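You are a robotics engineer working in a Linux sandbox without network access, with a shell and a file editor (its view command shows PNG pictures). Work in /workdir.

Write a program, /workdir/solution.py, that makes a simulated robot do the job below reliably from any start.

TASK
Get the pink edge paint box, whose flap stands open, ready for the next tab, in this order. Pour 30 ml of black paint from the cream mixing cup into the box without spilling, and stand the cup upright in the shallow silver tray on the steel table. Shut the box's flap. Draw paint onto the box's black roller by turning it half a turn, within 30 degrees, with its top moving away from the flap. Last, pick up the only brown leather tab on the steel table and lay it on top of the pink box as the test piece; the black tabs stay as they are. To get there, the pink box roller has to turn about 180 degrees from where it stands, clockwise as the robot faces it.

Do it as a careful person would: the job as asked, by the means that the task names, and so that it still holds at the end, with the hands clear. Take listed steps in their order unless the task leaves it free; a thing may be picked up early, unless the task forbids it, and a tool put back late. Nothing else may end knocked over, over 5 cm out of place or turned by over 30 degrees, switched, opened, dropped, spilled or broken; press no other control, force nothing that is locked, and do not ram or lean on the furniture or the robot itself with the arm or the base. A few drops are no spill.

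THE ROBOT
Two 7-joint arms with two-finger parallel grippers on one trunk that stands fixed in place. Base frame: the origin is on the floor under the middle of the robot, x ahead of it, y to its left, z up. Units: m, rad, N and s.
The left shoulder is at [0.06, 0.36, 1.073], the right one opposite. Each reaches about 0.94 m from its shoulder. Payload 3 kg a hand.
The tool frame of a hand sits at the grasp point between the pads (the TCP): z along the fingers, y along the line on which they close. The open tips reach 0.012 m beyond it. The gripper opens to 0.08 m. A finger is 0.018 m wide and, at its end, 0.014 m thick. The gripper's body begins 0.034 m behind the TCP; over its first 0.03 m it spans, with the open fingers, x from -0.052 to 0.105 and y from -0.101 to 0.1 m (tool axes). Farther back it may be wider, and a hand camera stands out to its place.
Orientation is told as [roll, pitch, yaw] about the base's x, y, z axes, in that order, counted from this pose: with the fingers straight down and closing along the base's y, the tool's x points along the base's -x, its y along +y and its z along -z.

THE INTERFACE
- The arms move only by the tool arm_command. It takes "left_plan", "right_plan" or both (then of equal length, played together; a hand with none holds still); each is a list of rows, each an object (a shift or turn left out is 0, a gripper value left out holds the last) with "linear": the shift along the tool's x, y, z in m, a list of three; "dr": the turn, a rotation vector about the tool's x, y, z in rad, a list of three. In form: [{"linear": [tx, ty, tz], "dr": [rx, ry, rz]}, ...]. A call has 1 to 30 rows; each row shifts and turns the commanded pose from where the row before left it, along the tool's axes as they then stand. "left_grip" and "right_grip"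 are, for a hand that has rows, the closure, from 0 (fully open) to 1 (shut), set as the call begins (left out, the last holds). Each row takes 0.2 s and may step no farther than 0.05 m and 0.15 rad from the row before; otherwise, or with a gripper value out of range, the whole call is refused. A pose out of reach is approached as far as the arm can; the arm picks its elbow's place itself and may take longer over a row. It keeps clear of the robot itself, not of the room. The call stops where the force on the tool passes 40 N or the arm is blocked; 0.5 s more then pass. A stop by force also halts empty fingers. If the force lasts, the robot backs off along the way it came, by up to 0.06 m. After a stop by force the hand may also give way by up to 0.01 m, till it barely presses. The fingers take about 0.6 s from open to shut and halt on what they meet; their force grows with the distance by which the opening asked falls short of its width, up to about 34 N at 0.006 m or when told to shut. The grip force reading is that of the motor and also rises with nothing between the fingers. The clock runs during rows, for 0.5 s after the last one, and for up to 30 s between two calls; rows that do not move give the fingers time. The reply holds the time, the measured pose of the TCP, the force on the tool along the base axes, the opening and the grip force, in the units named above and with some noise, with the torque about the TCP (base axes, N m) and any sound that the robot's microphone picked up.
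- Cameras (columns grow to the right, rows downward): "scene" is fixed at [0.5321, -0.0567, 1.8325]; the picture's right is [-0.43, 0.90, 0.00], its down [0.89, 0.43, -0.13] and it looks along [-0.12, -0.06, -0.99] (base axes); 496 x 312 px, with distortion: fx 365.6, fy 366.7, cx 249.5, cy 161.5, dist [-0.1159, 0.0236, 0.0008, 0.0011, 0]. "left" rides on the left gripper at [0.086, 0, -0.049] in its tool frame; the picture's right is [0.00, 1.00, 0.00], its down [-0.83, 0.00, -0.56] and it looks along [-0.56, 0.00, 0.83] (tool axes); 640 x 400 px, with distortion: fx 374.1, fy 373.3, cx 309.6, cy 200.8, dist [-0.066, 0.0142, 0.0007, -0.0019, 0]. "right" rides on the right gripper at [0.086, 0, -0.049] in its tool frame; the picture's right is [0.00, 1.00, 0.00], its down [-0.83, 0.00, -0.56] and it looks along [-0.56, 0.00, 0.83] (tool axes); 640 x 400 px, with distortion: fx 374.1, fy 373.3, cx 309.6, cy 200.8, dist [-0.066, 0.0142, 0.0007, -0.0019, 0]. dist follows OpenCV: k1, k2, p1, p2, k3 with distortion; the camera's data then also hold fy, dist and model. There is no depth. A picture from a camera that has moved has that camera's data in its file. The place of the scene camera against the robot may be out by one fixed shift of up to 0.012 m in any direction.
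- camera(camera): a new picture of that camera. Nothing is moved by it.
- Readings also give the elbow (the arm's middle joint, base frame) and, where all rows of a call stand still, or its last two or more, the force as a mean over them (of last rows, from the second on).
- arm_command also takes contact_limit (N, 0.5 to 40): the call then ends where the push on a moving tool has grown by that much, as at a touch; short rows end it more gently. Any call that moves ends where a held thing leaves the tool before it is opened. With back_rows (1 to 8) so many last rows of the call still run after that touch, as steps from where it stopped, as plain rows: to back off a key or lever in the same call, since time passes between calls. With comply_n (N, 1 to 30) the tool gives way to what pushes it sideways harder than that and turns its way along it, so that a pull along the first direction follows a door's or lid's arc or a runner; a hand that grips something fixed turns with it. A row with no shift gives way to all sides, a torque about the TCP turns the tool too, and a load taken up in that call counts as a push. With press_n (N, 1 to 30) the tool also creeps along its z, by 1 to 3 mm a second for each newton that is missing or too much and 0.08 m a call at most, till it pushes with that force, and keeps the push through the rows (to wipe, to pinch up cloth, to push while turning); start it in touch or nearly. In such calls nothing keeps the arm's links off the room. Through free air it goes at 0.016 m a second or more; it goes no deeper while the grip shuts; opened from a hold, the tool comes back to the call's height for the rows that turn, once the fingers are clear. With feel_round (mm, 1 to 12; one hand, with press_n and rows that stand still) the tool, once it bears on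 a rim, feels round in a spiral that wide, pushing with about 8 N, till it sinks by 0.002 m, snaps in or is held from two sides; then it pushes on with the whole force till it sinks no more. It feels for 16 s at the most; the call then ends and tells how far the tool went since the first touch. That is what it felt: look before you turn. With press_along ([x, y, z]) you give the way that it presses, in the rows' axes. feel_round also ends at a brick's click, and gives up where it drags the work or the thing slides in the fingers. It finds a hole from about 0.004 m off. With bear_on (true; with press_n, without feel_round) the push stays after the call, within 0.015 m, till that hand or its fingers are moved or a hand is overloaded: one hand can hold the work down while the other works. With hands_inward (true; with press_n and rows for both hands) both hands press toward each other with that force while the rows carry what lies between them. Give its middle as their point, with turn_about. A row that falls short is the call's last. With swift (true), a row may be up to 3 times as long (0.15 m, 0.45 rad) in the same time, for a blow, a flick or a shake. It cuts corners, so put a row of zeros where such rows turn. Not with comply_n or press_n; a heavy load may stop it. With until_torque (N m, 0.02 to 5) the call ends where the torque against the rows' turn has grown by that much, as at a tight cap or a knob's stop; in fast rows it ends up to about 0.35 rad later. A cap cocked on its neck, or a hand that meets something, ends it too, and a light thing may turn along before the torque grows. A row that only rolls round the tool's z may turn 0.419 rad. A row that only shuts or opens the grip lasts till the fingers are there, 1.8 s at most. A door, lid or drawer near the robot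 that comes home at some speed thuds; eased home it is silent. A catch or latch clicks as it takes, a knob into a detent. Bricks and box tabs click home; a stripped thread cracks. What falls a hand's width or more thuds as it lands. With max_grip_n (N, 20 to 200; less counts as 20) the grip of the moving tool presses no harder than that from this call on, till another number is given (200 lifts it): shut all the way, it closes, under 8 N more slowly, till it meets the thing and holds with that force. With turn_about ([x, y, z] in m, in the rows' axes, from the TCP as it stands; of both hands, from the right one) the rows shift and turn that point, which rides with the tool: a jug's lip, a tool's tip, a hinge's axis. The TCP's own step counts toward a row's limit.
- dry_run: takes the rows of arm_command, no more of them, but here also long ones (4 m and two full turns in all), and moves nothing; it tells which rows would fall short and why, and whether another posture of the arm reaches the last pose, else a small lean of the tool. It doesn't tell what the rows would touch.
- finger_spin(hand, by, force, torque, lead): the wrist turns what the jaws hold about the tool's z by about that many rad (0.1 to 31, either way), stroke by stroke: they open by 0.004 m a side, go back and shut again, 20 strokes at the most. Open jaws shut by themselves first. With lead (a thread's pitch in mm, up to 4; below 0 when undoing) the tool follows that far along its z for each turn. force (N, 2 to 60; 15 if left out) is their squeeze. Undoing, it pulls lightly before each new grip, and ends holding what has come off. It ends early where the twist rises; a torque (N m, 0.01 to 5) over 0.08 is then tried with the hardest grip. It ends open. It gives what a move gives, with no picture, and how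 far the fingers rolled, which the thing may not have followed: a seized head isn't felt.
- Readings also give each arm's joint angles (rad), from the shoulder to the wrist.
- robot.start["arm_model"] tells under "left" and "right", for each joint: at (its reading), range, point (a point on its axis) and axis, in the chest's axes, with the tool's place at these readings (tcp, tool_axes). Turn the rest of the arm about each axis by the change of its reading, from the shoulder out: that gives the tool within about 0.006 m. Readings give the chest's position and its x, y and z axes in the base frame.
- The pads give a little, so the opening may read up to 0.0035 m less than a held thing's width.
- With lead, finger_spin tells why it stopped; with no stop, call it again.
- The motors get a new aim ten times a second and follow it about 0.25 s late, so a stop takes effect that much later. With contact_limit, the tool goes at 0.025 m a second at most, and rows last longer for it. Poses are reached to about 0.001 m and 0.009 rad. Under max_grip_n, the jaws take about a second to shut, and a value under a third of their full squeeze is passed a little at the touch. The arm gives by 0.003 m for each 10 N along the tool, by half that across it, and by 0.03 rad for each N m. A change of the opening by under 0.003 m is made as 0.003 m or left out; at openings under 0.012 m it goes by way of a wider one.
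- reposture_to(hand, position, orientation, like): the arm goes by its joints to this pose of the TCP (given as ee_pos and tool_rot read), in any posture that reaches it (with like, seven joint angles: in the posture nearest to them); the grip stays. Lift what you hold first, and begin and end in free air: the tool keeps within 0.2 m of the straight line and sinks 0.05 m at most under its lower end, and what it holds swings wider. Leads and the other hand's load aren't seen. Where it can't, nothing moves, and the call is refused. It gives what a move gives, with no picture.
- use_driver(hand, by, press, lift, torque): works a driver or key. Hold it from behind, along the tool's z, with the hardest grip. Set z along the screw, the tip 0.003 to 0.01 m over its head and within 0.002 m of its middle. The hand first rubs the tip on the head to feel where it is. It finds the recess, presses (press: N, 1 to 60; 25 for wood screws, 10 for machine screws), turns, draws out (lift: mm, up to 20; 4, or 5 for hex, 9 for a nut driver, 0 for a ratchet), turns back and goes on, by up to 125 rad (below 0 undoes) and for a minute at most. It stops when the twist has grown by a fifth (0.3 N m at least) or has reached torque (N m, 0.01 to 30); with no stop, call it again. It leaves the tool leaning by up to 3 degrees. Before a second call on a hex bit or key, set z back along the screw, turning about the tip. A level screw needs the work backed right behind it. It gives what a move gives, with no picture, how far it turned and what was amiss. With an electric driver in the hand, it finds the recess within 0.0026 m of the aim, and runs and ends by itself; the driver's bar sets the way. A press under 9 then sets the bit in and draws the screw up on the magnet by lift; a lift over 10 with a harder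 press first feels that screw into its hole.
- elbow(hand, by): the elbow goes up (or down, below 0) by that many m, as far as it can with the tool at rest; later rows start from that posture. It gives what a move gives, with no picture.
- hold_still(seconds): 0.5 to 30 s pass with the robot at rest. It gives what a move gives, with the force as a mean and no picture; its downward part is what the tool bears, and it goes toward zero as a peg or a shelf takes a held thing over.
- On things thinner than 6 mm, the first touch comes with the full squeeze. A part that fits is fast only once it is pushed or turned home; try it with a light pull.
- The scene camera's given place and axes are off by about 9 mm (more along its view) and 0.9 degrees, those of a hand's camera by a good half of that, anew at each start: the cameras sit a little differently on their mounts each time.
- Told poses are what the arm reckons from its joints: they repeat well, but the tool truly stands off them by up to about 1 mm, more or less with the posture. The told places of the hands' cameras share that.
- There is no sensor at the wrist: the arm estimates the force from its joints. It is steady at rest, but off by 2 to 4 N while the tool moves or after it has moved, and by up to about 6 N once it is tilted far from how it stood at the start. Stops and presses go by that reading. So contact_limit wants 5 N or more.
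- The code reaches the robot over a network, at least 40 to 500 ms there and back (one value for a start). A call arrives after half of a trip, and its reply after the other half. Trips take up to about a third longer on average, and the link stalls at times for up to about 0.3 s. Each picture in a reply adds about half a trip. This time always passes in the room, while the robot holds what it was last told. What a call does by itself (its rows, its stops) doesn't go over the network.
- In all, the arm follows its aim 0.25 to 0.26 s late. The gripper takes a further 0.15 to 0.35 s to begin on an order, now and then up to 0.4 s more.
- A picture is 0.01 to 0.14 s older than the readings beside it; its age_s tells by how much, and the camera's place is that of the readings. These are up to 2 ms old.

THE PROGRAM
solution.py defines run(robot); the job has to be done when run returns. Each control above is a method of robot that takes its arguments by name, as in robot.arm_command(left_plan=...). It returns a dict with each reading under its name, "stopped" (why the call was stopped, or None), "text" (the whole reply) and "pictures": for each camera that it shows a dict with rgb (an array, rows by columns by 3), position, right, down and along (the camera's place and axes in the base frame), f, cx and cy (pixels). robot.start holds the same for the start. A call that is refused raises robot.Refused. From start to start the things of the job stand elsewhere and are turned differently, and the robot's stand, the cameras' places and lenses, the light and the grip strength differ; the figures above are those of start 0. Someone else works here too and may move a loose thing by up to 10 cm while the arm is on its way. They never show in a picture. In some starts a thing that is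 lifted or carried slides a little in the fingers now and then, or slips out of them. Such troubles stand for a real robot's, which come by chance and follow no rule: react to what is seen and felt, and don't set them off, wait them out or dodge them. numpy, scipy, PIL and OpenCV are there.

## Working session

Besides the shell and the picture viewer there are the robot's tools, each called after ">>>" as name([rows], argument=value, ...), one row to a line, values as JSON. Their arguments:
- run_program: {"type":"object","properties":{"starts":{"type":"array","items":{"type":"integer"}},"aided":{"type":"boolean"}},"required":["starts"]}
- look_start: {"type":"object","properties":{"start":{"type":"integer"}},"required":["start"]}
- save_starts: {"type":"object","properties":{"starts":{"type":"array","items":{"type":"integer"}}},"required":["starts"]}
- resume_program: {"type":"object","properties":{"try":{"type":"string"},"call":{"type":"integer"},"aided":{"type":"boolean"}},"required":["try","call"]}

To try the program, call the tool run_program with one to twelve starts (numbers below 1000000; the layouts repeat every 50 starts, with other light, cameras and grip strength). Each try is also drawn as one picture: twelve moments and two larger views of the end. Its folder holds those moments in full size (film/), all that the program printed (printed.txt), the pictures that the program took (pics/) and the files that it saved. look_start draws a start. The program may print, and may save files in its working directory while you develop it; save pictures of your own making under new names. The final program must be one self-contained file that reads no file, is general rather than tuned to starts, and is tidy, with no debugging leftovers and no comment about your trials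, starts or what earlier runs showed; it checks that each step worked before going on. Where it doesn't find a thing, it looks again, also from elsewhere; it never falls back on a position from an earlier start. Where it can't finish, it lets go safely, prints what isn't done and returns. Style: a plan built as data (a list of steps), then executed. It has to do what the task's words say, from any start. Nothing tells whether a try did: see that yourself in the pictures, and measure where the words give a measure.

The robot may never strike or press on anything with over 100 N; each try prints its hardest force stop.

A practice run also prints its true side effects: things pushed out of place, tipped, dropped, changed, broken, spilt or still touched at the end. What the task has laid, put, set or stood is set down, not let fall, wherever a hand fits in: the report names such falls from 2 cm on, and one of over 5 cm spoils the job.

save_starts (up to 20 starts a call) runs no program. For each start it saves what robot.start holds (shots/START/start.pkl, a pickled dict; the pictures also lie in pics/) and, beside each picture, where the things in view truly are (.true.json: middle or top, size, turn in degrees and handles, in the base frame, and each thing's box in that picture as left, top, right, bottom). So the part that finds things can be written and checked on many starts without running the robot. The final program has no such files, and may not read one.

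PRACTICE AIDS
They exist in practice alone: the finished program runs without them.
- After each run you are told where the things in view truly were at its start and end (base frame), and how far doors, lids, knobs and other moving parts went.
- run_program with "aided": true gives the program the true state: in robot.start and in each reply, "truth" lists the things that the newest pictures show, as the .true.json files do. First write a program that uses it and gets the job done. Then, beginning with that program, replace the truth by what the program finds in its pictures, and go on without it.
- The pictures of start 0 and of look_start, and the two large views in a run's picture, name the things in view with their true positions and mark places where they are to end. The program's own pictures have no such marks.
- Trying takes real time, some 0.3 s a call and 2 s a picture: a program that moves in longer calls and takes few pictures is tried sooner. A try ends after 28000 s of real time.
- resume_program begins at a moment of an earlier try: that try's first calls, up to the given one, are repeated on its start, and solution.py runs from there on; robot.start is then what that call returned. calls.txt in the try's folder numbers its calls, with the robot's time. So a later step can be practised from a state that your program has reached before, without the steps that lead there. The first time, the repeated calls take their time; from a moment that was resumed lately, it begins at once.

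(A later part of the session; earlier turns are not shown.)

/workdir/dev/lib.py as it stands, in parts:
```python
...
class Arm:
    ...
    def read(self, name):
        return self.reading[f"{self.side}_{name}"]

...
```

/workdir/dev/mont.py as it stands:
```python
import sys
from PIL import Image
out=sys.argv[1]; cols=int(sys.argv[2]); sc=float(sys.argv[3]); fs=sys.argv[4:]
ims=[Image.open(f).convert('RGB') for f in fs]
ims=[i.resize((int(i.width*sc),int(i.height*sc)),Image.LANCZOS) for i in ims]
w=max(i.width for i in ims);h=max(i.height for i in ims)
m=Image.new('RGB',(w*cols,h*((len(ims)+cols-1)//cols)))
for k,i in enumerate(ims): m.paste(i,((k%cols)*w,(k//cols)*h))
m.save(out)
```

```bash
cd /workdir; wc -l src/*; cat src/70_tab.py
```

```text
   72 src/10_head.py
  117 src/20_cam.py
  141 src/30_box.py
  120 src/35_cup.py
   50 src/40_things.py
  129 src/50_arm.py
  427 src/60_job.py
  269 src/70_tab.py
   49 src/90_run.py
 1374 total
# ---------------------------------------------------------------- the tab

TAB_V = 0.027
TAB_OPEN, TAB_PINCH = 0.042, 0.025
TAB_AHEAD = 0.004
FORK_PLAY = 11.0
FIRM_SEAT = 0.0025
CARRY_HEIGHT = TABLE + 0.04
LEAST_REACH = 0.26


def look_for_tab(job):
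    arm = job.left
    sweep = [job.box.top + [ahead, aside, 0] for ahead, aside in ((0.08, 0.36), (0.08, 0.12), (0.3, 0.36), (0.3, 0.12))]
    for place in ([job.tab.middle] if job.tab else []) + sweep:
        middle = np.array([max(place[0], 0.36), place[1], TABLE + TAB_THICKNESS])
        arm.rise_to(0.9)
        arm.roam(arm.viewpoint(middle, 0.4, 170, 30))
        tabs = brown_tabs(arm.look(), middle, 0.35, 0.001)
        if tabs:
            return tabs[0]
    raise Trouble("the brown tab is not to be seen")


def reach_to(place):
    return np.linalg.norm((place - SHOULDER["left"])[:2])


def sight_tab(job):
    """Measure the tab from close by, following it if it has been moved. Returns the picture."""
    arm = job.left
    for _ in range(4):
        tab = job.tab or look_for_tab(job)
        arm.rise_to(tab.middle[2] + 0.08)
        azimuths = tab_azimuths(job, tab) if reach_to(tab.middle) > LEAST_REACH else []
        arm.roam(arm.viewpoint(tab.middle, 0.2, azimuths[0] if azimuths else 180.0, 20))
        view = arm.look()
        seen = brown_tabs(view, tab.middle, 0.12)
        job.tab = seen[0] if seen else look_for_tab(job)
        if seen and np.linalg.norm(job.tab.middle - tab.middle) < 0.02:
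            #DBG
            LOG(f"  tab {job.tab.middle.round(4)} {job.tab.yaw:.0f} {TRUE(job, 'leather tab', job.tab.middle)}")
            #END
            return view
    raise Trouble("the tab does not stay in its place")


def tab_lies_higher(job, view):
    """Whether a second, steeper picture shows the tab higher than was thought, as on the rag. If so, that is noted."""
    arm = job.left
    arm.roam(arm.viewpoint(job.tab.middle, 0.25, arm.azimuth, -10))
    steep = arm.look()
    for tab in brown_tabs(steep, job.tab.middle, 0.06)[:1]:
        rays = np.c_[job.tab.middle - view.position, steep.position - tab.middle]
        place = view.position + rays[:, 0] * np.linalg.lstsq(rays, steep.position - view.position, rcond=None)[0][0]
        #DBG
        LOG(f"  free? {place.round(4)} {TRUE(job, 'leather tab', place)}")
        #END
        if 0.004 < place[2] - job.tab.middle[2] < 0.03:
            job.tab = replace(job.tab, middle=place)
            return True
    return False


def beside_box(job, place, azimuth):
    """Whether the gripper's body keeps off the box, with the fingertips on the table there."""
    body = place + block((-0.062, 0.11), (-0.106, 0.106), [0.0]) @ hand_axes(azimuth, 0.0).T
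    box = job.box.place(block((-0.056, 0.056), (-0.066, 0.066), [0.0]))
    return cv2.intersectConvexConvex(*(cv2.convexHull(np.float32(1000 * p[:, :2])) for p in (body, box)))[0] <= 0


def tab_azimuths(job, tab, twist=0.0):
    """The azimuths, the best first, at which the fingers close on the tab's two ends, or twisted from there."""
    easy = bearing(tab.middle - SHOULDER["left"]) + 135
    swings = sorted((wrap(tab.yaw + side + twist - easy) for side in (90, -90)), key=abs)
    return [easy + swing for swing in swings if abs(swing) < 145 and beside_box(job, tab.middle, easy + swing)]


def push_tab_ahead(job):
    """With leaning fingers, push a tab that lies too near the shoulder to where the hand can stand over it."""
    def toe(ahead, above):
        return job.tab.middle + [ahead, 0, above] - hand_axes(180, 25) @ [-HALF_FINGER, 0, TIP], 180.0, 25.0

    arm, way = job.left, LEAST_REACH + 0.025 - reach_to(job.tab.middle)
    arm.reach(toe(-0.021, 0.07), opening=0.004)
    if arm.go(toe(-0.021, -0.001), contact_limit=TOUCH + 2):
        arm.go(arm.raised(0.0005))
    arm.go((arm.aim + [way + 0.013, 0, 0], 180.0, 25.0), contact_limit=3 * TOUCH)
    arm.go((arm.aim + [-0.004, 0, 0.002], 180.0, 25.0), arm.raised(0.02), speed=0.04)
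    job.tab = replace(job.tab, middle=job.tab.middle + [way, 0, 0])
    #DBG
    LOG(f"  free pushed {TRUE(job, 'leather tab', job.tab.middle)}")
    #END
    park(arm)
    arm.unwind(arm.pose)


def stand_round_tab(job, twist=0.0, opening=TAB_OPEN, ahead=TAB_AHEAD):
    """Lower the open fingers on both sides of the tab. Returns whether they got down to it; if not, they rise again."""
    arm, middle = job.left, job.tab.middle
    for azimuth in tab_azimuths(job, job.tab, twist)[:1]:
        over = (middle - ahead * heading(azimuth) + (TIP + 0.075) * UP, azimuth, 0.0)
        arm.reach(over, opening=opening)
        if not arm.go(arm.raised(-0.072), contact_limit=TOUCH + 2):
            arm.lower_to_touch(middle[2] + TIP - 0.006, speed=0.004)
        if arm.aim[2] - TIP < middle[2] + (0.002 if middle[2] > TABLE + 0.005 else -0.0007):
            return True
        #DBG
        LOG(f"  free blocked {azimuth:.0f} twist {twist} at {arm.aim[2] - TIP:.4f}")
        #END
        arm.go(over)
    return False


def turn_tab_clear(job):
    """Feel for a way in which the fingers have room, and turn the tab's ends there. Returns whether there is one."""
    arm = job.left
    twist = next((twist for twist in (45, -45, 90, 22, -22, 68, -68) if stand_round_tab(job, twist)), None)
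    if twist is None:
        return False
    arm.go(arm.raised(0.075))
    if not stand_round_tab(job, 90, TAB_SIZE[1] + 0.009, 0.0):
        return False
    place, azimuth, lean = arm.raised(0.0003)
    swings = np.linspace(0, twist + math.copysign(FORK_PLAY, twist), 6)
    free = all(beside_box(job, place, azimuth + swing) for swing in swings)
    if free:
        arm.go(*[(place, azimuth, lean)] * 4, opening=TAB_SIZE[1] + 0.003)
        arm.go((place, azimuth + swings[-1], lean), spin=20)
        arm.wait(0.6, opening=TAB_SIZE[1] + 0.007)
        job.tab = replace(job.tab, yaw=job.tab.yaw + twist)
    arm.go(arm.raised(0.02), speed=0.04)
    #DBG
    LOG(f"  free turned by {twist} {TRUE(job, 'leather tab', job.tab.middle)}")
    #END
    return free


def straddle_tab(job):
    """Find the tab and stand the fingertips at its two ends, making room for them if need be."""
    for _ in range(5):
        view = sight_tab(job)
        if reach_to(job.tab.middle) < LEAST_REACH:
            push_tab_ahead(job)
        elif stand_round_tab(job) or stand_round_tab(job, ahead=-0.005):
            return
        elif not tab_lies_higher(job, view) and not turn_tab_clear(job):
            break
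    job.tab = None
    raise Trouble("the fingers find no room round the tab")


def tab_ends(job):
    """The heights over the fingertips of the held tab's two ends, as told by its edge that faces the hand's camera."""
    arm = job.left
    view, axes = arm.look(), hand_axes(arm.azimuth, 0.0)
    warmth = (view.rgb[..., 0] - view.rgb[..., 2]) / (view.rgb.sum(-1) + 30)
    heights, sides = np.arange(-0.005, 0.011, 0.0001), np.linspace(0.003, 0.007, 12)
    edges = block([TAB_SIZE[1] / 2], np.r_[-sides, sides], TIP - heights) @ axes.T
    pixels = view.project(arm.measured()[0] + job.tab_ahead * heading(arm.azimuth) + edges)
    profiles = map_coordinates(warmth, pixels.T[::-1], order=1, mode="nearest").reshape(2, len(sides), -1).mean(1)
    halves = heights[gaussian_filter1d(profiles, 13, order=1, mode="nearest").argmax(1)]
    return halves.mean() + (halves - halves.mean()) * TAB_SIZE[0] / 2 / sides.mean()


def holds_tab(job):
    return abs(job.left.read("opening") - TAB_SIZE[0]) < 0.003


def pinch_tab(job, least_seat):
    """Pinch the straddled tab and lift it a little, anew while it hangs at the very tips. Returns whether it holds."""
    arm = job.left
    place, azimuth, lean = arm.raised(0.0001)
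    job.tab_ahead = (job.tab.middle - place) @ heading(azimuth)
    for aside in (0.0, 0.001, -0.001, 0.0):
        arm.go((place + aside * heading(azimuth + 90), azimuth, lean))
        arm.wait(1.0, opening=TAB_PINCH, max_grip_n=200)
        arm.go(arm.raised(0.011), speed=0.03)
        if not holds_tab(job):
            #DBG
            LOG(f"  pinch aside {aside} MISSED opening {arm.read('opening')} {TRUE(job, 'leather tab', arm.measured()[0] - TIP * UP)}")
            #END
            break
        ends = tab_ends(job)
        #DBG
        LOG(f"  pinch tips {place[2] - TIP:.4f} aside {aside} ends {np.sort(1000 * ends).round(1)} opening {arm.read('opening')} {TRUE(job, 'leather tab', arm.measured()[0] - TIP * UP)}")
        #END
        if ends.min() - 0.1 * np.ptp(ends) > least_seat:
            return True
        arm.lower_to_touch(place[2] + 0.0007)
        arm.wait(0.6, opening=TAB_OPEN)
    arm.wait(0.6, opening=TAB_OPEN)
    return False


def pick_up_tab(job):
    for least_seat in [FIRM_SEAT] * 4 + [FIRM_SEAT / 2, -math.inf]:
        straddle_tab(job)
        if pinch_tab(job, least_seat):
            return
    raise Trouble("the tab cannot be taken")


def set_tab_down(job, z):
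    """Lower the held tab until the fingers meet a top at the height z, and let go of it."""
    arm = job.left
    if not arm.lower_to_touch(z + TIP - 0.005, speed=0.004):
        raise Trouble("nothing was met under the tab")
    #DBG
    LOG(f"  laying at {arm.aim.round(4)} opening {arm.read('opening')}")
    #END
    arm.go(arm.raised(0.0005))
    arm.wait(0.8, opening=TAB_OPEN)
    arm.go(arm.raised(0.015), speed=0.04)


def lay_tab(job):
    def over(v, z):
        place, azimuth, lean = fingertips(job, arm, v, z, 90.0)
        return place - job.tab_ahead * heading(azimuth), azimuth, lean

    arm = job.left
    if not holds_tab(job):
        pick_up_tab(job)
    arm.rise_to(CARRY_HEIGHT + TIP, speed=0.05)
    arm.reach(over(0.15, arm.aim[2] - TIP - BOX_TOP), speed=0.15)
    if box_shift(job, job.right, 0.006) >= 0.006:
        hover_over_box(job, arm, TAB_V, 90.0, speed=0.12)
    else:
        arm.reach(over(0.11, 0.012), over(TAB_V, 0.012), speed=0.08)
    #DBG
    arm.look()
    LOG(f"  carried {TRUE(job, 'leather tab', arm.measured()[0] - TIP * UP)}")
    #END
    arm.reach(over(TAB_V, 0.005), speed=0.06)
    if holds_tab(job):
        set_tab_down(job, BOX_TOP)
    arm.go(over(TAB_V - 0.02, 0.08), speed=0.1)
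    tabs = brown_tabs(arm.look(), job.box.at(0, TAB_V, TAB_THICKNESS), 0.05)
    #DBG
    LOG(f"  laid {tabs and TRUE(job, 'leather tab', tabs[0].middle)}")
    #END
    if not tabs:
        raise Trouble("the tab is not seen on the box")
    park(arm)


def let_go(job):
    """Put back what the hands hold, and take them clear."""
    def cup():
        job.right.rise_to(0.95, speed=0.08)
        job.right.go(carrying(job, job.cup_stood.rim + 0.11 * UP, CUP_AZIMUTH), speed=0.1, spin=10)
        set_cup_down(job, job.cup_stood.foot, CUP_AZIMUTH)

    def tab():
        azimuth = (tab_azimuths(job, job.tab) or [job.left.azimuth])[0]
        job.left.rise_to(BOX_TOP + 0.04)
        job.left.go(*[(job.tab.middle + above * UP, azimuth, 0.0) for above in (0.09, 0.03)], speed=0.1)
        set_tab_down(job, TABLE)

    for needed, action in ((holds_cup(job), cup), (job.tab and holds_tab(job), tab),
                           (True, lambda: park(job.right)), (True, lambda: park(job.left))):
        try:
            if needed:
                action()
        except (Trouble, job.robot.Refused) as trouble:
            print(f"Trying to let go: {trouble}.")
```

```bash
cd /workdir; cat src/90_run.py; cat dev/lg.sh; cat dev/build.py; ls runs | tail -30
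```

```text
# ---------------------------------------------------------------- the plan

PLAN = [
    ("find the box with the left hand's camera", survey_left, 3),
    ("find the box with the right hand's camera", survey_right, 3),
    ("pick up the cup", pick_up_cup, 4),
    ("pour 30 ml into the box", pour, 2),
    ("stand the cup in the tray", stand_cup_in_tray, 3),
    ("shut the flap", shut_flap, 3),
    ("turn the roller half a turn", turn_roller, 2),
    ("lay the brown tab on the box", lay_tab, 5),
]


def run(robot):
    job = Job(robot)
    for number, (title, step, tries) in enumerate(PLAN):
        for _ in range(tries):
            try:
                #DBG
                LOG("STEP", title)
                #END
                step(job)
                break
            except (Trouble, robot.Refused) as trouble:
                print(f"Trying to {title}: {trouble}.")
        else:
            let_go(job)
            print("Not done: " + "; ".join(title for title, _, _ in PLAN[number:]) + ".")
            return
    print("Done.")
#DBG


def TRUE(job, name, place=None):
    readings = sorted([job.left.reading, job.right.reading], key=lambda r: r["time"])
    things = [t for t in readings[-1].get("truth") or [] if t["name"] == name]
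    if not things:
        return ""
    if place is None:
        return f"TRUE {things[0].get('now')}"
    t = min(things, key=lambda t: np.linalg.norm(np.array(t["centre"]) - place))
    return f"TRUE err {(1000 * (place - t['centre'])).round(1)} yaw {t.get('yaw')} tilt {t.get('tilt')}"


def LOG(*words):
    with open("log.txt", "a") as f:
        print(*words, file=f)
#END
#!/bin/bash
# lg.sh RUN "starts or *" pattern
for s in $2; do [ "$s" = all ] && s='*'; for d in /workdir/runs/$1_start$s; do echo "== $(basename $d)"; grep -E "$3" $d/log.txt | sed -E 's/ q \[[^]]*\]//; s/ +/ /g' | cut -c1-${W:-170}; done; done
import sys,re,glob
# usage: build.py [final | extra-run-file]
arg=sys.argv[1] if len(sys.argv)>1 else ''
s=''.join(open(f).read() for f in sorted(glob.glob('/workdir/src/*.py')))
if arg=='final':
    s=re.sub(r'[ ]*#DBG\n.*?#END\n','',s,flags=re.S)
else:
    s=s.replace('UP = np.array([0.0, 0.0, 1.0])','np.set_printoptions(suppress=True, linewidth=200)\nUP = np.array([0.0, 0.0, 1.0])',1)
    if arg and arg!='lib': s+='\n\n'+open(arg).read()
if arg=='lib': s+='\nLOG = print\n'
s=re.sub(r'\n{4,}','\n\n\n',s).rstrip()+'\n'
open('/workdir/dev/lib.py' if arg=='lib' else '/workdir/solution.py','w').write(s)
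compile(s,'solution.py','exec')
038_start50
038_start51
038_start52
038_start54
038_start59
038_start65
038_start67
038_start69
038_start70
038_start71
038_start72
038_start73
039_start0
039_start1
039_start2
039_start4
039_start9
040_start21
041_start21
041_start4
041_start75
041_start76
041_start77
041_start78
041_start79
041_start80
041_start81
041_start83
041_start85
041_start86
```

```bash
cd /workdir; for d in runs/03[3-9]_start* runs/04*_start*; do [ -f $d/log.txt ] || continue; python3 - $d <<'E'
import sys,re
d=sys.argv[1]
L=open(d+'/log.txt').read().splitlines()
last=None;n=0
for l in L:
    if 'pinch tips' in l:
        last=re.search(r'ends (\[.*?\]) opening ([\d.]+)(.*)',l); n+=1
    if ('laying' in l or 'laid' in l) and last:
        print(d[5:],'n',n,last.group(1),last.group(2),last.group(3)[-12:], 'LAY' if 'laying' in l else 'DROPPED', l[-7:] if 'laying' in l else ''); last=None;n=0
E
done
```

```text
033_start14 n 1 [2.8 3.1] 0.0296 108.0 tilt 1 LAY  0.0296
033_start16 n 3 [5.6 7.1] 0.0306 -46.0 tilt 3 LAY  0.0306
033_start18 n 1 [4.6 5.5] 0.0307  90.0 tilt 3 LAY  0.0307
033_start24 n 3 [3.1 8.4] 0.03 37.0 tilt 11 LAY ng 0.03
033_start3 n 4 [4.2 6. ] 0.0304 174.0 tilt 3 LAY  0.0304
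033_start34 n 1 [3.3 7.4] 0.0301 156.0 tilt 9 LAY  0.0301
033_start39 n 11 [3.7 6.4] 0.0304  81.0 tilt 5 LAY  0.0304
033_start6 n 1 [5.  5.3] 0.0303 73.0 tilt 23 LAY  0.0303
035_start16 n 1 [2.6 2.6] 0.0304 163.0 tilt 1 LAY  0.0304
037_start14 n 2 [4.4 4.7] 0.03 175.0 tilt 1 LAY ng 0.03
037_start16 n 3 [3.5 4.4] 0.0306 116.0 tilt 2 LAY  0.0306
037_start6 n 3 [3.1 8.4] 0.03 153.0 tilt 9 LAY ng 0.03
038_start50 n 3 [5.1 6. ] 0.0304   LAY  0.0304
038_start51 n 1 [2.9 3.5] 0.0304   LAY  0.0304
038_start52 n 1 [4.6 5.5] 0.03   LAY ng 0.03
038_start54 n 2 [4.2 4.8] 0.03   LAY ng 0.03
038_start59 n 7 [6.3 8.7] 0.0304   LAY  0.0304
038_start65 n 4 [2.7 3. ] 0.0305   LAY  0.0305
038_start67 n 1 [3.7 4. ] 0.0301   LAY  0.0301
038_start69 n 1 [4.6 4.9] 0.0304   LAY  0.0304
038_start70 n 2 [4.2 6. ] 0.0302   LAY  0.0302
038_start71 n 2 [3.3 8.3] 0.0302   LAY  0.0302
038_start72 n 5 [2.9 3.5] 0.0302   LAY  0.0302
038_start73 n 3 [4.8 4.8] 0.0305   LAY  0.0305
040_start21 n 1 [2.7 3. ] 0.0304  33.0 tilt 1 LAY  0.0304
041_start21 n 3 [3.7 4.9] 0.0304   LAY  0.0304
041_start4 n 1 [3.6 3.9] 0.0306   LAY  0.0306
041_start75 n 6 [2.9 4.1] 0.0303   LAY  0.0303
041_start77 n 1 [3.3 3.6] 0.0305   LAY  0.0305
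041_start78 n 2 [3.5 4.7] 0.0304   LAY  0.0304
041_start79 n 15 [10.3 10.9] 0.0304   LAY  0.0304
041_start80 n 4 [2.9 3.2] 0.0304   LAY  0.0304
041_start81 n 2 [3.8 3.8] 0.0304   LAY  0.0304
041_start83 n 1 [3.6 4.8] 0.0302   LAY  0.0302
041_start86 n 1 [4.2 7.3] 0.0304   LAY  0.0304
```

```bash
cd /workdir; W=200 dev/lg.sh 041 "76 85 79 75" "pinch|laid|laying|carried|free"; cat runs/041_start76/printed.txt; cat runs/041_start85/printed.txt; cat src/50_arm.py
```

```text
== 041_start76
 pinch tips 0.7503 aside 0.0 ends [1.2 1.8] opening 0.0302 
 pinch tips 0.7503 aside 0.001 ends [2. 6.1] opening 0.03 
 pinch tips 0.7503 aside -0.001 ends [ 1.9 13.1] opening 0.029 
 pinch tips 0.7503 aside 0.0 ends [ 1. 11.] opening 0.0293 
 pinch tips 0.7503 aside 0.0 ends [1.3 6. ] opening 0.03 
 pinch tips 0.7503 aside 0.001 ends [0.6 3. ] opening 0.0302 
 pinch tips 0.7503 aside -0.001 ends [ 5.7 13.1] opening 0.0293 
 free? [ 0.4075 -0.0161 0.7522] 
 free? [ 0.4073 -0.0159 0.7523] 
 free? [ 0.4073 -0.0162 0.7525] 
 free? [ 0.4076 -0.016 0.752 ] 
== 041_start85
 pinch tips 0.7502 aside 0.0 ends [ 3.6 11.6] opening 0.0297 
 free blocked 169 twist 0.0 at 0.7518
 free blocked 169 twist 0.0 at 0.7519
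 free? [0.4246 0.076 0.7524] 
 free blocked 34 twist 45 at 0.7518
 free blocked 124 twist -45 at 0.7522
 free blocked 79 twist 90 at 0.7519
 free blocked 11 twist 22 at 0.7520
 free blocked 147 twist -22 at 0.7519
 free blocked 57 twist 68 at 0.7521
 free blocked 101 twist -68 at 0.7521
 free blocked 170 twist 0.0 at 0.7519
 free blocked 170 twist 0.0 at 0.7519
 free? [0.4245 0.0765 0.7529] 
 free blocked 35 twist 45 at 0.7521
 free blocked 125 twist -45 at 0.7521
 free blocked 80 twist 90 at 0.7520
 free blocked 12 twist 22 at 0.7520
 free blocked 148 twist -22 at 0.7520
 free blocked 58 twist 68 at 0.7520
 free blocked 102 twist -68 at 0.7520
 free blocked 171 twist 0.0 at 0.7519
 free blocked 171 twist 0.0 at 0.7520
 free? [0.4259 0.076 0.7512] 
 free blocked 36 twist 45 at 0.7518
 free blocked 126 twist -45 at 0.7522
 free blocked 81 twist 90 at 0.7521
 free blocked 13 twist 22 at 0.7520
 free blocked 149 twist -22 at 0.7519
 free blocked 59 twist 68 at 0.7523
 free blocked 103 twist -68 at 0.7520
 free blocked 172 twist 0.0 at 0.7519
 free blocked 172 twist 0.0 at 0.7519
 free? [0.4261 0.0754 0.7513] 
 free blocked 37 twist 45 at 0.7522
 free blocked 127 twist -45 at 0.7521
 free blocked 82 twist 90 at 0.7522
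 free blocked 14 twist 22 at 0.7521
 free blocked 150 twist -22 at 0.7524
 free blocked 60 twist 68 at 0.7521
 free blocked 104 twist -68 at 0.7522
== 041_start79
 pinch tips 0.7502 aside 0.0 ends [1.4 2.9] opening 0.0304 
 pinch tips 0.7502 aside 0.001 ends [1.2 5.6] opening 0.0301 
 pinch tips 0.7502 aside -0.001 ends [2.7 6.2] opening 0.0301 
 pinch tips 0.7502 aside 0.0 ends [1.5 2.4] opening 0.0304 
 pinch tips 0.7504 aside 0.0 ends [2.2 6.6] opening 0.0297 
 pinch tips 0.7504 aside 0.001 ends [1.1 6.1] opening 0.0297 
 pinch tips 0.7504 aside -0.001 ends [1.6 5.1] opening 0.0301 
 pinch tips 0.7504 aside 0.0 ends [1. 6.] opening 0.0297 
 pinch tips 0.7504 aside 0.0 ends [2.2 9.6] opening 0.0297 
 pinch tips 0.7504 aside 0.001 ends [0.8 2.6] opening 0.0304 
 pinch tips 0.7504 aside -0.001 ends [1.5 9.5] opening 0.0294 
 pinch tips 0.7504 aside 0.0 ends [0.7 3.1] opening 0.0301 
 pinch tips 0.7504 aside 0.0 ends [1. 1.3] opening 0.0304 
 pinch tips 0.7504 aside 0.001 ends [ 1.3 15.8] opening 0.0283 
 pinch tips 0.7504 aside -0.001 ends [10.3 10.9] opening 0.0304 
 carried 
 laying at [ 0.3641 -0.1225 0.8201] opening 0.0304
 laid 
== 041_start75
 pinch tips 0.7507 aside 0.0 ends [0.8 5.2] opening 0.0302 
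 pinch tips 0.7507 aside 0.001 ends [1.7 4.4] opening 0.0302 
 pinch tips 0.7507 aside -0.001 ends [1.5 6.8] opening 0.03 
 pinch aside 0.0 MISSED opening 0.0374 
 pinch tips 0.7506 aside 0.0 ends [2.2 3.7] opening 0.0303 
 pinch tips 0.7506 aside 0.001 ends [2.2 6.6] opening 0.0302 
 pinch tips 0.7506 aside -0.001 ends [2.9 4.1] opening 0.0303 
 carried 
 laying at [ 0.4633 -0.172 0.8205] opening 0.0303
 laid 
Poured 29.1 ml.
Turned the roller by 176 degrees.
Trying to lay the brown tab on the box: the left hand did not get there (stopped in row 14 (left hand): the held thing left the tool; the commanded pose is now the measured one).
Trying to lay the brown tab on the box: the fingers find no room round the tab.
Trying to lay the brown tab on the box: the fingers find no room round the tab.
Trying to lay the brown tab on the box: the fingers find no room round the tab.
Trying to lay the brown tab on the box: the fingers find no room round the tab.
Not done: lay the brown tab on the box.
Poured 29.3 ml.
Turned the roller by 173 degrees.
Trying to lay the brown tab on the box: the left hand did not get there (stopped in row 11 (left hand): the held thing left the tool; the commanded pose is now the measured one).
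Trying to lay the brown tab on the box: the fingers find no room round the tab.
Trying to lay the brown tab on the box: the fingers find no room round the tab.
Trying to lay the brown tab on the box: the fingers find no room round the tab.
Trying to lay the brown tab on the box: the fingers find no room round the tab.
Not done: lay the brown tab on the box.

# ---------------------------------------------------------------- arms

class Arm:
    """One arm. A pose is (TCP position, azimuth, lean), as in hand_axes; the azimuth does not wrap."""

    def __init__(self, robot, side):
        self.robot, self.side = robot, side
        self.reading = robot.start
        self.mount = np.zeros(6)
        self.aim, self.aim_axes = self.measured()
        self.azimuth, self.lean = 180.0, 0.0
        self.take_angles()

    def read(self, name):
        return self.reading[f"{self.side}_{name}"]

    def measured(self):
        return np.array(self.read("ee_pos")), Rotation.from_euler("xyz", self.read("tool_rot")).as_matrix() @ FINGERS_DOWN

    def take_angles(self):
        ahead = np.cross(UP, self.aim_axes[:, 1])
        self.azimuth += wrap(bearing(ahead) - self.azimuth)
        self.lean = math.degrees(math.atan2(self.aim_axes[:, 2] @ ahead, -self.aim_axes[2, 2]))

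    @property
    def pose(self):
        return self.aim.copy(), self.azimuth, self.lean

    def rows(self, poses, speed, spin):
        """Rows from the commanded pose through `poses`, at most `speed` m/s and `spin` degrees/s."""
        rows, place, axes, before = [], self.aim, self.aim_axes, self.pose
        for pose in poses:
            swing = math.hypot(pose[1] - before[1], pose[2] - before[2])
            count = max(1, math.ceil(5 * max(np.linalg.norm(pose[0] - before[0]) / speed, swing / spin)))
            for share in np.arange(1, count + 1) / count:
                to, azimuth, lean = (a + share * (b - a) for a, b in zip(before, pose))
                to_axes = hand_axes(azimuth, lean)
                rows.append({"linear": (axes.T @ (to - place)).tolist(),
                             "dr": Rotation.from_matrix(axes.T @ to_axes).as_rotvec().tolist()})
                place, axes = to, to_axes
            before = pose
        return rows

    def go(self, *poses, speed=0.2, spin=35.0, opening=None, **options):
        """Move through the poses; returns why the move was stopped, or None."""
        rows = self.rows(poses, speed, spin)
        if opening is not None:
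            options[f"{self.side}_grip"] = 1 - opening / FULL_OPENING
        calls = math.ceil(len(rows) / 30)
        for part in np.array_split(np.arange(len(rows)), calls):
            self.reading = self.robot.arm_command(**{f"{self.side}_plan": [rows[i] for i in part]}, **options)
            if self.reading["stopped"]:
                break
        goal, self.azimuth, self.lean = poses[-1]
        goal_axes = hand_axes(self.azimuth, self.lean)
        place, axes = self.measured()
        twist = Rotation.from_matrix(goal_axes.T @ axes).as_rotvec()
        self.arrived = not self.reading["stopped"] and np.linalg.norm(place - goal) < 0.006 and np.linalg.norm(twist) < 0.03
        #DBG
        LOG(f"{self.side[0]} t={self.reading['time']} {goal.round(4)} az {self.azimuth:.0f} ln {self.lean:.1f} err {(1000*(place-goal)).round(1)} {np.degrees(np.linalg.norm(twist)):.1f} F {self.read('contact_force')} op {self.read('opening')} q {np.round(self.read('joint angles'),2)} {'' if self.arrived else 'MISS ' + str(self.reading['stopped'])[:90]}")
        #END
        trust = 0.4 if self.arrived else 1.0
        self.aim, self.aim_axes = goal + trust * (place - goal), goal_axes @ turn(trust * twist)
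        if not self.arrived:
            self.take_angles()
        return self.reading["stopped"]

    def reach(self, *poses, **options):
        """Move through the poses, and insist on arriving."""
        stopped = self.go(*poses, **options)
        if not self.arrived and not stopped:
            stopped = self.go(poses[-1], **options)
        if not self.arrived:
            raise Trouble(f"the {self.side} hand did not get there ({stopped or 'out of reach'})")

    def raised(self, by):
        return self.aim + by * UP, self.azimuth, self.lean

    def rise_to(self, z, **options):
        if self.aim[2] < z:
            self.go(self.raised(z - self.aim[2]), **options)

    def wait(self, seconds, **options):
        self.go(*[self.pose] * round(5 * seconds), **options)

    def lower_to_touch(self, z, speed=0.015):
        """Go down, to z at the most. Returns the height at which something was met, or None."""
        met = self.go(self.raised(z - self.aim[2]), speed=speed, contact_limit=TOUCH)
        return self.measured()[0][2] if met else None

    def viewpoint(self, target, distance, azimuth, lean, aside=0.0):
        """The pose from which the hand's camera looks from that far at `target`, or `aside` of it."""
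        return target - hand_axes(azimuth, lean) @ (CAMERA_ALONG * distance + CAMERA_AT - [0, aside, 0]), azimuth, lean

    def stretch(self, pose):
        """The way from the shoulder to the wrist at a pose."""
        along = hand_axes(*pose[1:])[:, 2]
        way = pose[0] - HAND_LENGTH * along - SHOULDER[self.side]
        sideways = way - along * (way @ along)
        return way - WRIST_OFFSET * sideways / np.linalg.norm(sideways)

    def roam(self, pose):
        """Take the empty hand through free air to a pose, or as near as the arm gets with ease."""
        way = self.stretch(pose)
        length = np.linalg.norm(way)
        pose = (pose[0] + way * [1, 1, 0] * (np.clip(length, *EASY_STRETCH) - length) * length / (way[:2] @ way[:2]), *pose[1:])
        if not self.go(pose) and not self.arrived:
            self.unwind(pose)

    def unwind(self, pose):
        """Go by the joints, in an easy posture, to over a pose, and down to it."""
        place, azimuth, lean = np.array([*pose[0][:2], max(pose[0][2], 1.05)]), *pose[1:]
        turned = Rotation.from_matrix(hand_axes(azimuth, lean) @ FINGERS_DOWN).as_euler("xyz")
        swing = bearing(place - SHOULDER[self.side])
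        like = [math.radians(abs(swing)), 0.0, 0.0, 2.0, 0.0, 1.2, 0.0]
        #DBG
        LOG("  UNWIND")
        #END
        self.reading = self.robot.reposture_to(hand=self.side, position=place.tolist(), orientation=turned.tolist(), like=like)
        self.aim, self.aim_axes = self.measured()
        self.azimuth = azimuth
        self.take_angles()
        self.go(pose)

    def look(self):
        return View(self.robot.camera(camera=self.side)["pictures"][self.side], self.mount)
```

```bash
cd /workdir; ls runs/041_start76 runs/041_start76/pics | tail -30; ls runs/041_start85/pics | tail -8; sed -n 1,200p src/60_job.py
```

```text
173_left.json
173_left.png
179_left.json
179_left.png
185_left.json
185_left.png
188_left.json
188_left.png
190_left.json
190_left.png
192_left.json
192_left.png
196_left.json
196_left.png
198_left.json
198_left.png
200_left.json
200_left.png
203_left.json
203_left.png
205_left.json
205_left.png
207_left.json
207_left.png
211_left.json
211_left.png
213_left.json
213_left.png
215_left.json
215_left.png
272_left.json
272_left.png
306_left.json
306_left.png
308_left.json
308_left.png
319_left.json
319_left.png
# ---------------------------------------------------------------- finding things

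PARK = {"left": np.array([0.45, 0.33, 1.12]), "right": np.array([0.45, -0.45, 1.12])}
WORKPLACE = np.array([0.62, 0.0, TABLE])
SWEEP = [np.array([x, y, TABLE]) for x, y in ((0.45, -0.18), (0.65, -0.18), (0.85, -0.18), (0.65, 0.1), (0.45, 0.1))]
# Views of the box, as (distance, azimuth, lean, aside), that together also tell how the camera sits on the hand.
BOX_VIEWS = {"left": [(0.30, 180, 20, 0.08), (0.20, 165, 10, 0.0), (0.25, 90, 10, 0.06), (0.24, 15, 15, -0.04)],
             "right": [(0.30, 180, 30, 0.08), (0.20, 200, 20, 0.0), (0.25, 270, 15, 0.06), (0.26, 350, -10, 0.04)]}
CUP_AZIMUTH, CUP_LEAN = 350.0, 35.0


class Job:
    """The arms, and what is known so far."""

    def __init__(self, robot):
        self.robot = robot
        self.left, self.right = Arm(robot, "left"), Arm(robot, "right")
        self.box = self.tray = self.tab = self.cup_in_hand = self.cup_stood = self.full = None
        self.rolled = self.tab_ahead = 0.0
        self.extra_tilt = EXTRA_TILT
        self.overview = View(robot.start["pictures"]["scene"])

    def scene(self):
        return View(self.robot.camera(camera="scene")["pictures"]["scene"])


def park(arm):
    arm.rise_to(0.95)
    arm.roam((PARK[arm.side], arm.azimuth, 0.0))


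def watch_box(job, arm):
    """Put a hand where it sees the box and is out of the other arm's way."""
    arm.rise_to(0.95)
    arm.roam(arm.viewpoint(job.box.top, 0.55, 75 if arm.side == "left" else 285, -15))


def survey_box(job, arm):
    """Find the box and measure it from several sides, together with the mount of this arm's camera."""
    first, *others = BOX_VIEWS[arm.side]
    rough = job.box.top if job.box else pink_place(job.scene())
    flap = job.box.flap if job.box else FLAP_OPEN
    for place in ([] if rough is None else [rough]) + [p + (BOX_TOP - TABLE) * UP for p in SWEEP]:
        arm.roam(arm.viewpoint(place, *first))
        views = [arm.look()]
        seen = pink_place(views[0])
        if seen is not None and np.linalg.norm(seen - place) > 0.04:
            arm.roam(arm.viewpoint(seen, *first))
            views = [arm.look()]
        box = spot_box(views[0], flap)
        if box:
            break
    else:
        raise Trouble("the pink box is not to be seen")
    for other in others:
        arm.roam(arm.viewpoint(box.top, *other))
        views.append(arm.look())
    job.box, mount, fitting = fit_box(views, box, arm.mount, calibrate=True)
    #DBG
    LOG(f"  box {job.box.top.round(4)} {job.box.yaw:.1f} mount {(1000 * mount).round(1)} fit {fitting:.2f} {TRUE(job, 'edge paint box', job.box.top)}")
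    #END
    if fitting < 0.7:
        raise Trouble("the views of the box do not agree")
    arm.mount = mount


def box_shift(job, arm, least=0.0):
    """Look at the box again. Returns how far it has shifted, without end if unseen; less than `least` is not noted."""
    view = arm.look()
    box, _, fitting = fit_box([view], job.box, arm.mount)
    if fitting < 0.6:
        spotted = spot_box(view, job.box.flap)
        if spotted:
            box, _, fitting = fit_box([view], spotted, arm.mount)
    #DBG
    LOG(f"  box again {box.top.round(4)} {box.yaw:.1f} fit {fitting:.2f} {TRUE(job, 'edge paint box', box.top)}")
    #END
    if fitting < 0.6:
        return math.inf
    shift = max(np.linalg.norm(box.at(0, v) - job.box.at(0, v)) for v in (-0.04, 0.04))
    if shift >= least:
        job.box = box
    return shift


def fingertips(job, arm, v, z, twist=0.0):
    """The pose with the fingertips at that spot of the box, closing across its hinge or twisted from there."""
    easy = 130.0 if arm.side == "left" else 290.0
    return job.box.at(0, v, z + TIP), easy + wrap(job.box.yaw + twist - easy, 180), 0.0


def hover_over_box(job, arm, v, twist=0.0, **options):
    """Bring the fingers over that spot of the box, following the box if it has been moved."""
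    arm.rise_to(BOX_TOP + 0.08)
    for height in (0.07, 0.2, 0.07, 0.2, 0.07):
        arm.reach(fingertips(job, arm, v, height, twist), **options)
        if box_shift(job, arm) < 0.01 and height < 0.1:
            return
    raise Trouble("the box is not to be found again")


def survey_left(job):
    park(job.right)
    survey_box(job, job.left)
    park(job.left)


def survey_right(job):
    survey_box(job, job.right)


# ---------------------------------------------------------------- the cup and the paint

POUR_SECONDS = 5.0
# The paint clings to the lip, so the cup has to tilt this much farther than its shape alone would ask.
EXTRA_TILT = 1.9


def look_for_cup(job, arm, first):
    def places():
        yield from first
        park(arm)
        yield from rough_cups(job.scene(), WORKPLACE, 0.45, 0.003)
        yield from SWEEP

    for place in places():
        rim = np.array([place[0], place[1], TABLE + CUP_HEIGHT])
        if not 0.3 < np.linalg.norm(rim[:2] - SHOULDER["right"][:2]) < 0.95 or rim[1] > 0.1:
            continue
        arm.rise_to(0.95)
        arm.roam(arm.viewpoint(rim, 0.28, CUP_AZIMUTH, 15))
        cup = standing_cup(arm.look(), rim, 0.15)
        if cup:
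            return cup
    raise Trouble("the cup is not to be seen")


def cup_grasp(cup, above=0.0):
    """The pose with the pads on both sides of the cup, just under its rim."""
    return cup.rim + (above - 0.013) * UP - 0.002 * hand_axes(CUP_AZIMUTH, CUP_LEAN)[:, 2], CUP_AZIMUTH, CUP_LEAN


def held_cup(job, pose=None):
    """The cup in the right hand, with that hand as it stands or at this pose."""
    place, axes = job.right.measured() if pose is None else (pose[0], hand_axes(*pose[1:]))
    return replace(job.cup_in_hand, rim=place + axes @ job.cup_in_hand.rim, axis=axes @ job.cup_in_hand.axis)


def note_held(job, cup):
    place, axes = job.right.measured()
    job.cup_in_hand = replace(cup, rim=axes.T @ (cup.rim - place), axis=axes.T @ cup.axis)


def holds_cup(job):
    return job.cup_in_hand is not None and job.right.read("opening") > 0.05


def measure_paint(job):
    """Look into the held cup, which is upright: note how it sits in the hand, and return the ml in it."""
    if not holds_cup(job):
        raise Trouble("the cup has slipped out of the hand")
    for reaches in ((14, 9, 6, 4, 4), (30, 20, 12, 7, 4, 4), (45, 30, 18, 10, 6, 4, 4)):
        cup = fit_cup(job.right.look(), held_cup(job), (0.005, 0.003, 0.05, 0.02), reaches)
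        if cup:
            note_held(job, cup)
            #DBG
            LOG(f"  held {(1000 * job.cup_in_hand.rim).round(1)} lean {upright_lean(job):.2f} side {np.degrees(job.cup_in_hand.axis[1]):.2f} depth {1000 * cup.depth:.2f} ml {millilitres(cup.depth):.2f} {TRUE(job, 'mixing cup', cup.rim - cup.axis * .045)}")
            #END
            return millilitres(cup.depth)
        job.right.wait(1.0)
    raise Trouble("the paint in the cup cannot be measured")


def upright_lean(job):
    return math.degrees(math.atan2(job.cup_in_hand.axis[0], -job.cup_in_hand.axis[2]))


def carrying(job, rim, azimuth, tilt=0.0):
    """The pose that has the middle of the held cup's rim there, with the cup tilted forward by `tilt`."""
    lean = upright_lean(job) - tilt
    return rim - hand_axes(azimuth, lean) @ job.cup_in_hand.rim, azimuth, lean


def pouring(job, lip, tilt):
    """The pose that has the held cup's lip there, tilted along the box's hinge."""
    azimuth = 360 + wrap(job.box.yaw, 180)
    forward = heading(azimuth) * math.cos(math.radians(tilt)) - UP * math.sin(math.radians(tilt))
    return carrying(job, lip - CUP_RADIUS * forward, azimuth, tilt)


def pick_up_cup(job):
    arm = job.right
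    if holds_cup(job):
        return
    job.cup_in_hand = None
    places = [job.cup_stood.rim] if job.cup_stood else rough_cups(job.overview, WORKPLACE, 0.45, 0.003)
    cup = look_for_cup(job, arm, places)
    for _ in range(5):
        job.cup_stood = cup
        arm.reach(cup_grasp(cup, 0.06), opening=FULL_OPENING, max_grip_n=200)
```

```bash
cd /workdir; ls runs/041_start85/pics | tail -12; python dev/mont.py /tmp/m.png 2 1 runs/041_start76/pics/213_left.png runs/041_start76/pics/215_left.png runs/041_start85/pics/306_left.png runs/041_start85/pics/319_left.png; ls runs/041_start76 -d; ls runs/041_start76/ | head
```

```text
260_left.json
260_left.png
262_left.json
262_left.png
272_left.json
272_left.png
306_left.json
306_left.png
308_left.json
308_left.png
319_left.json
319_left.png
runs/041_start76
calls.txt
film
film.png
log.txt
pics
printed.txt
solution.py
```

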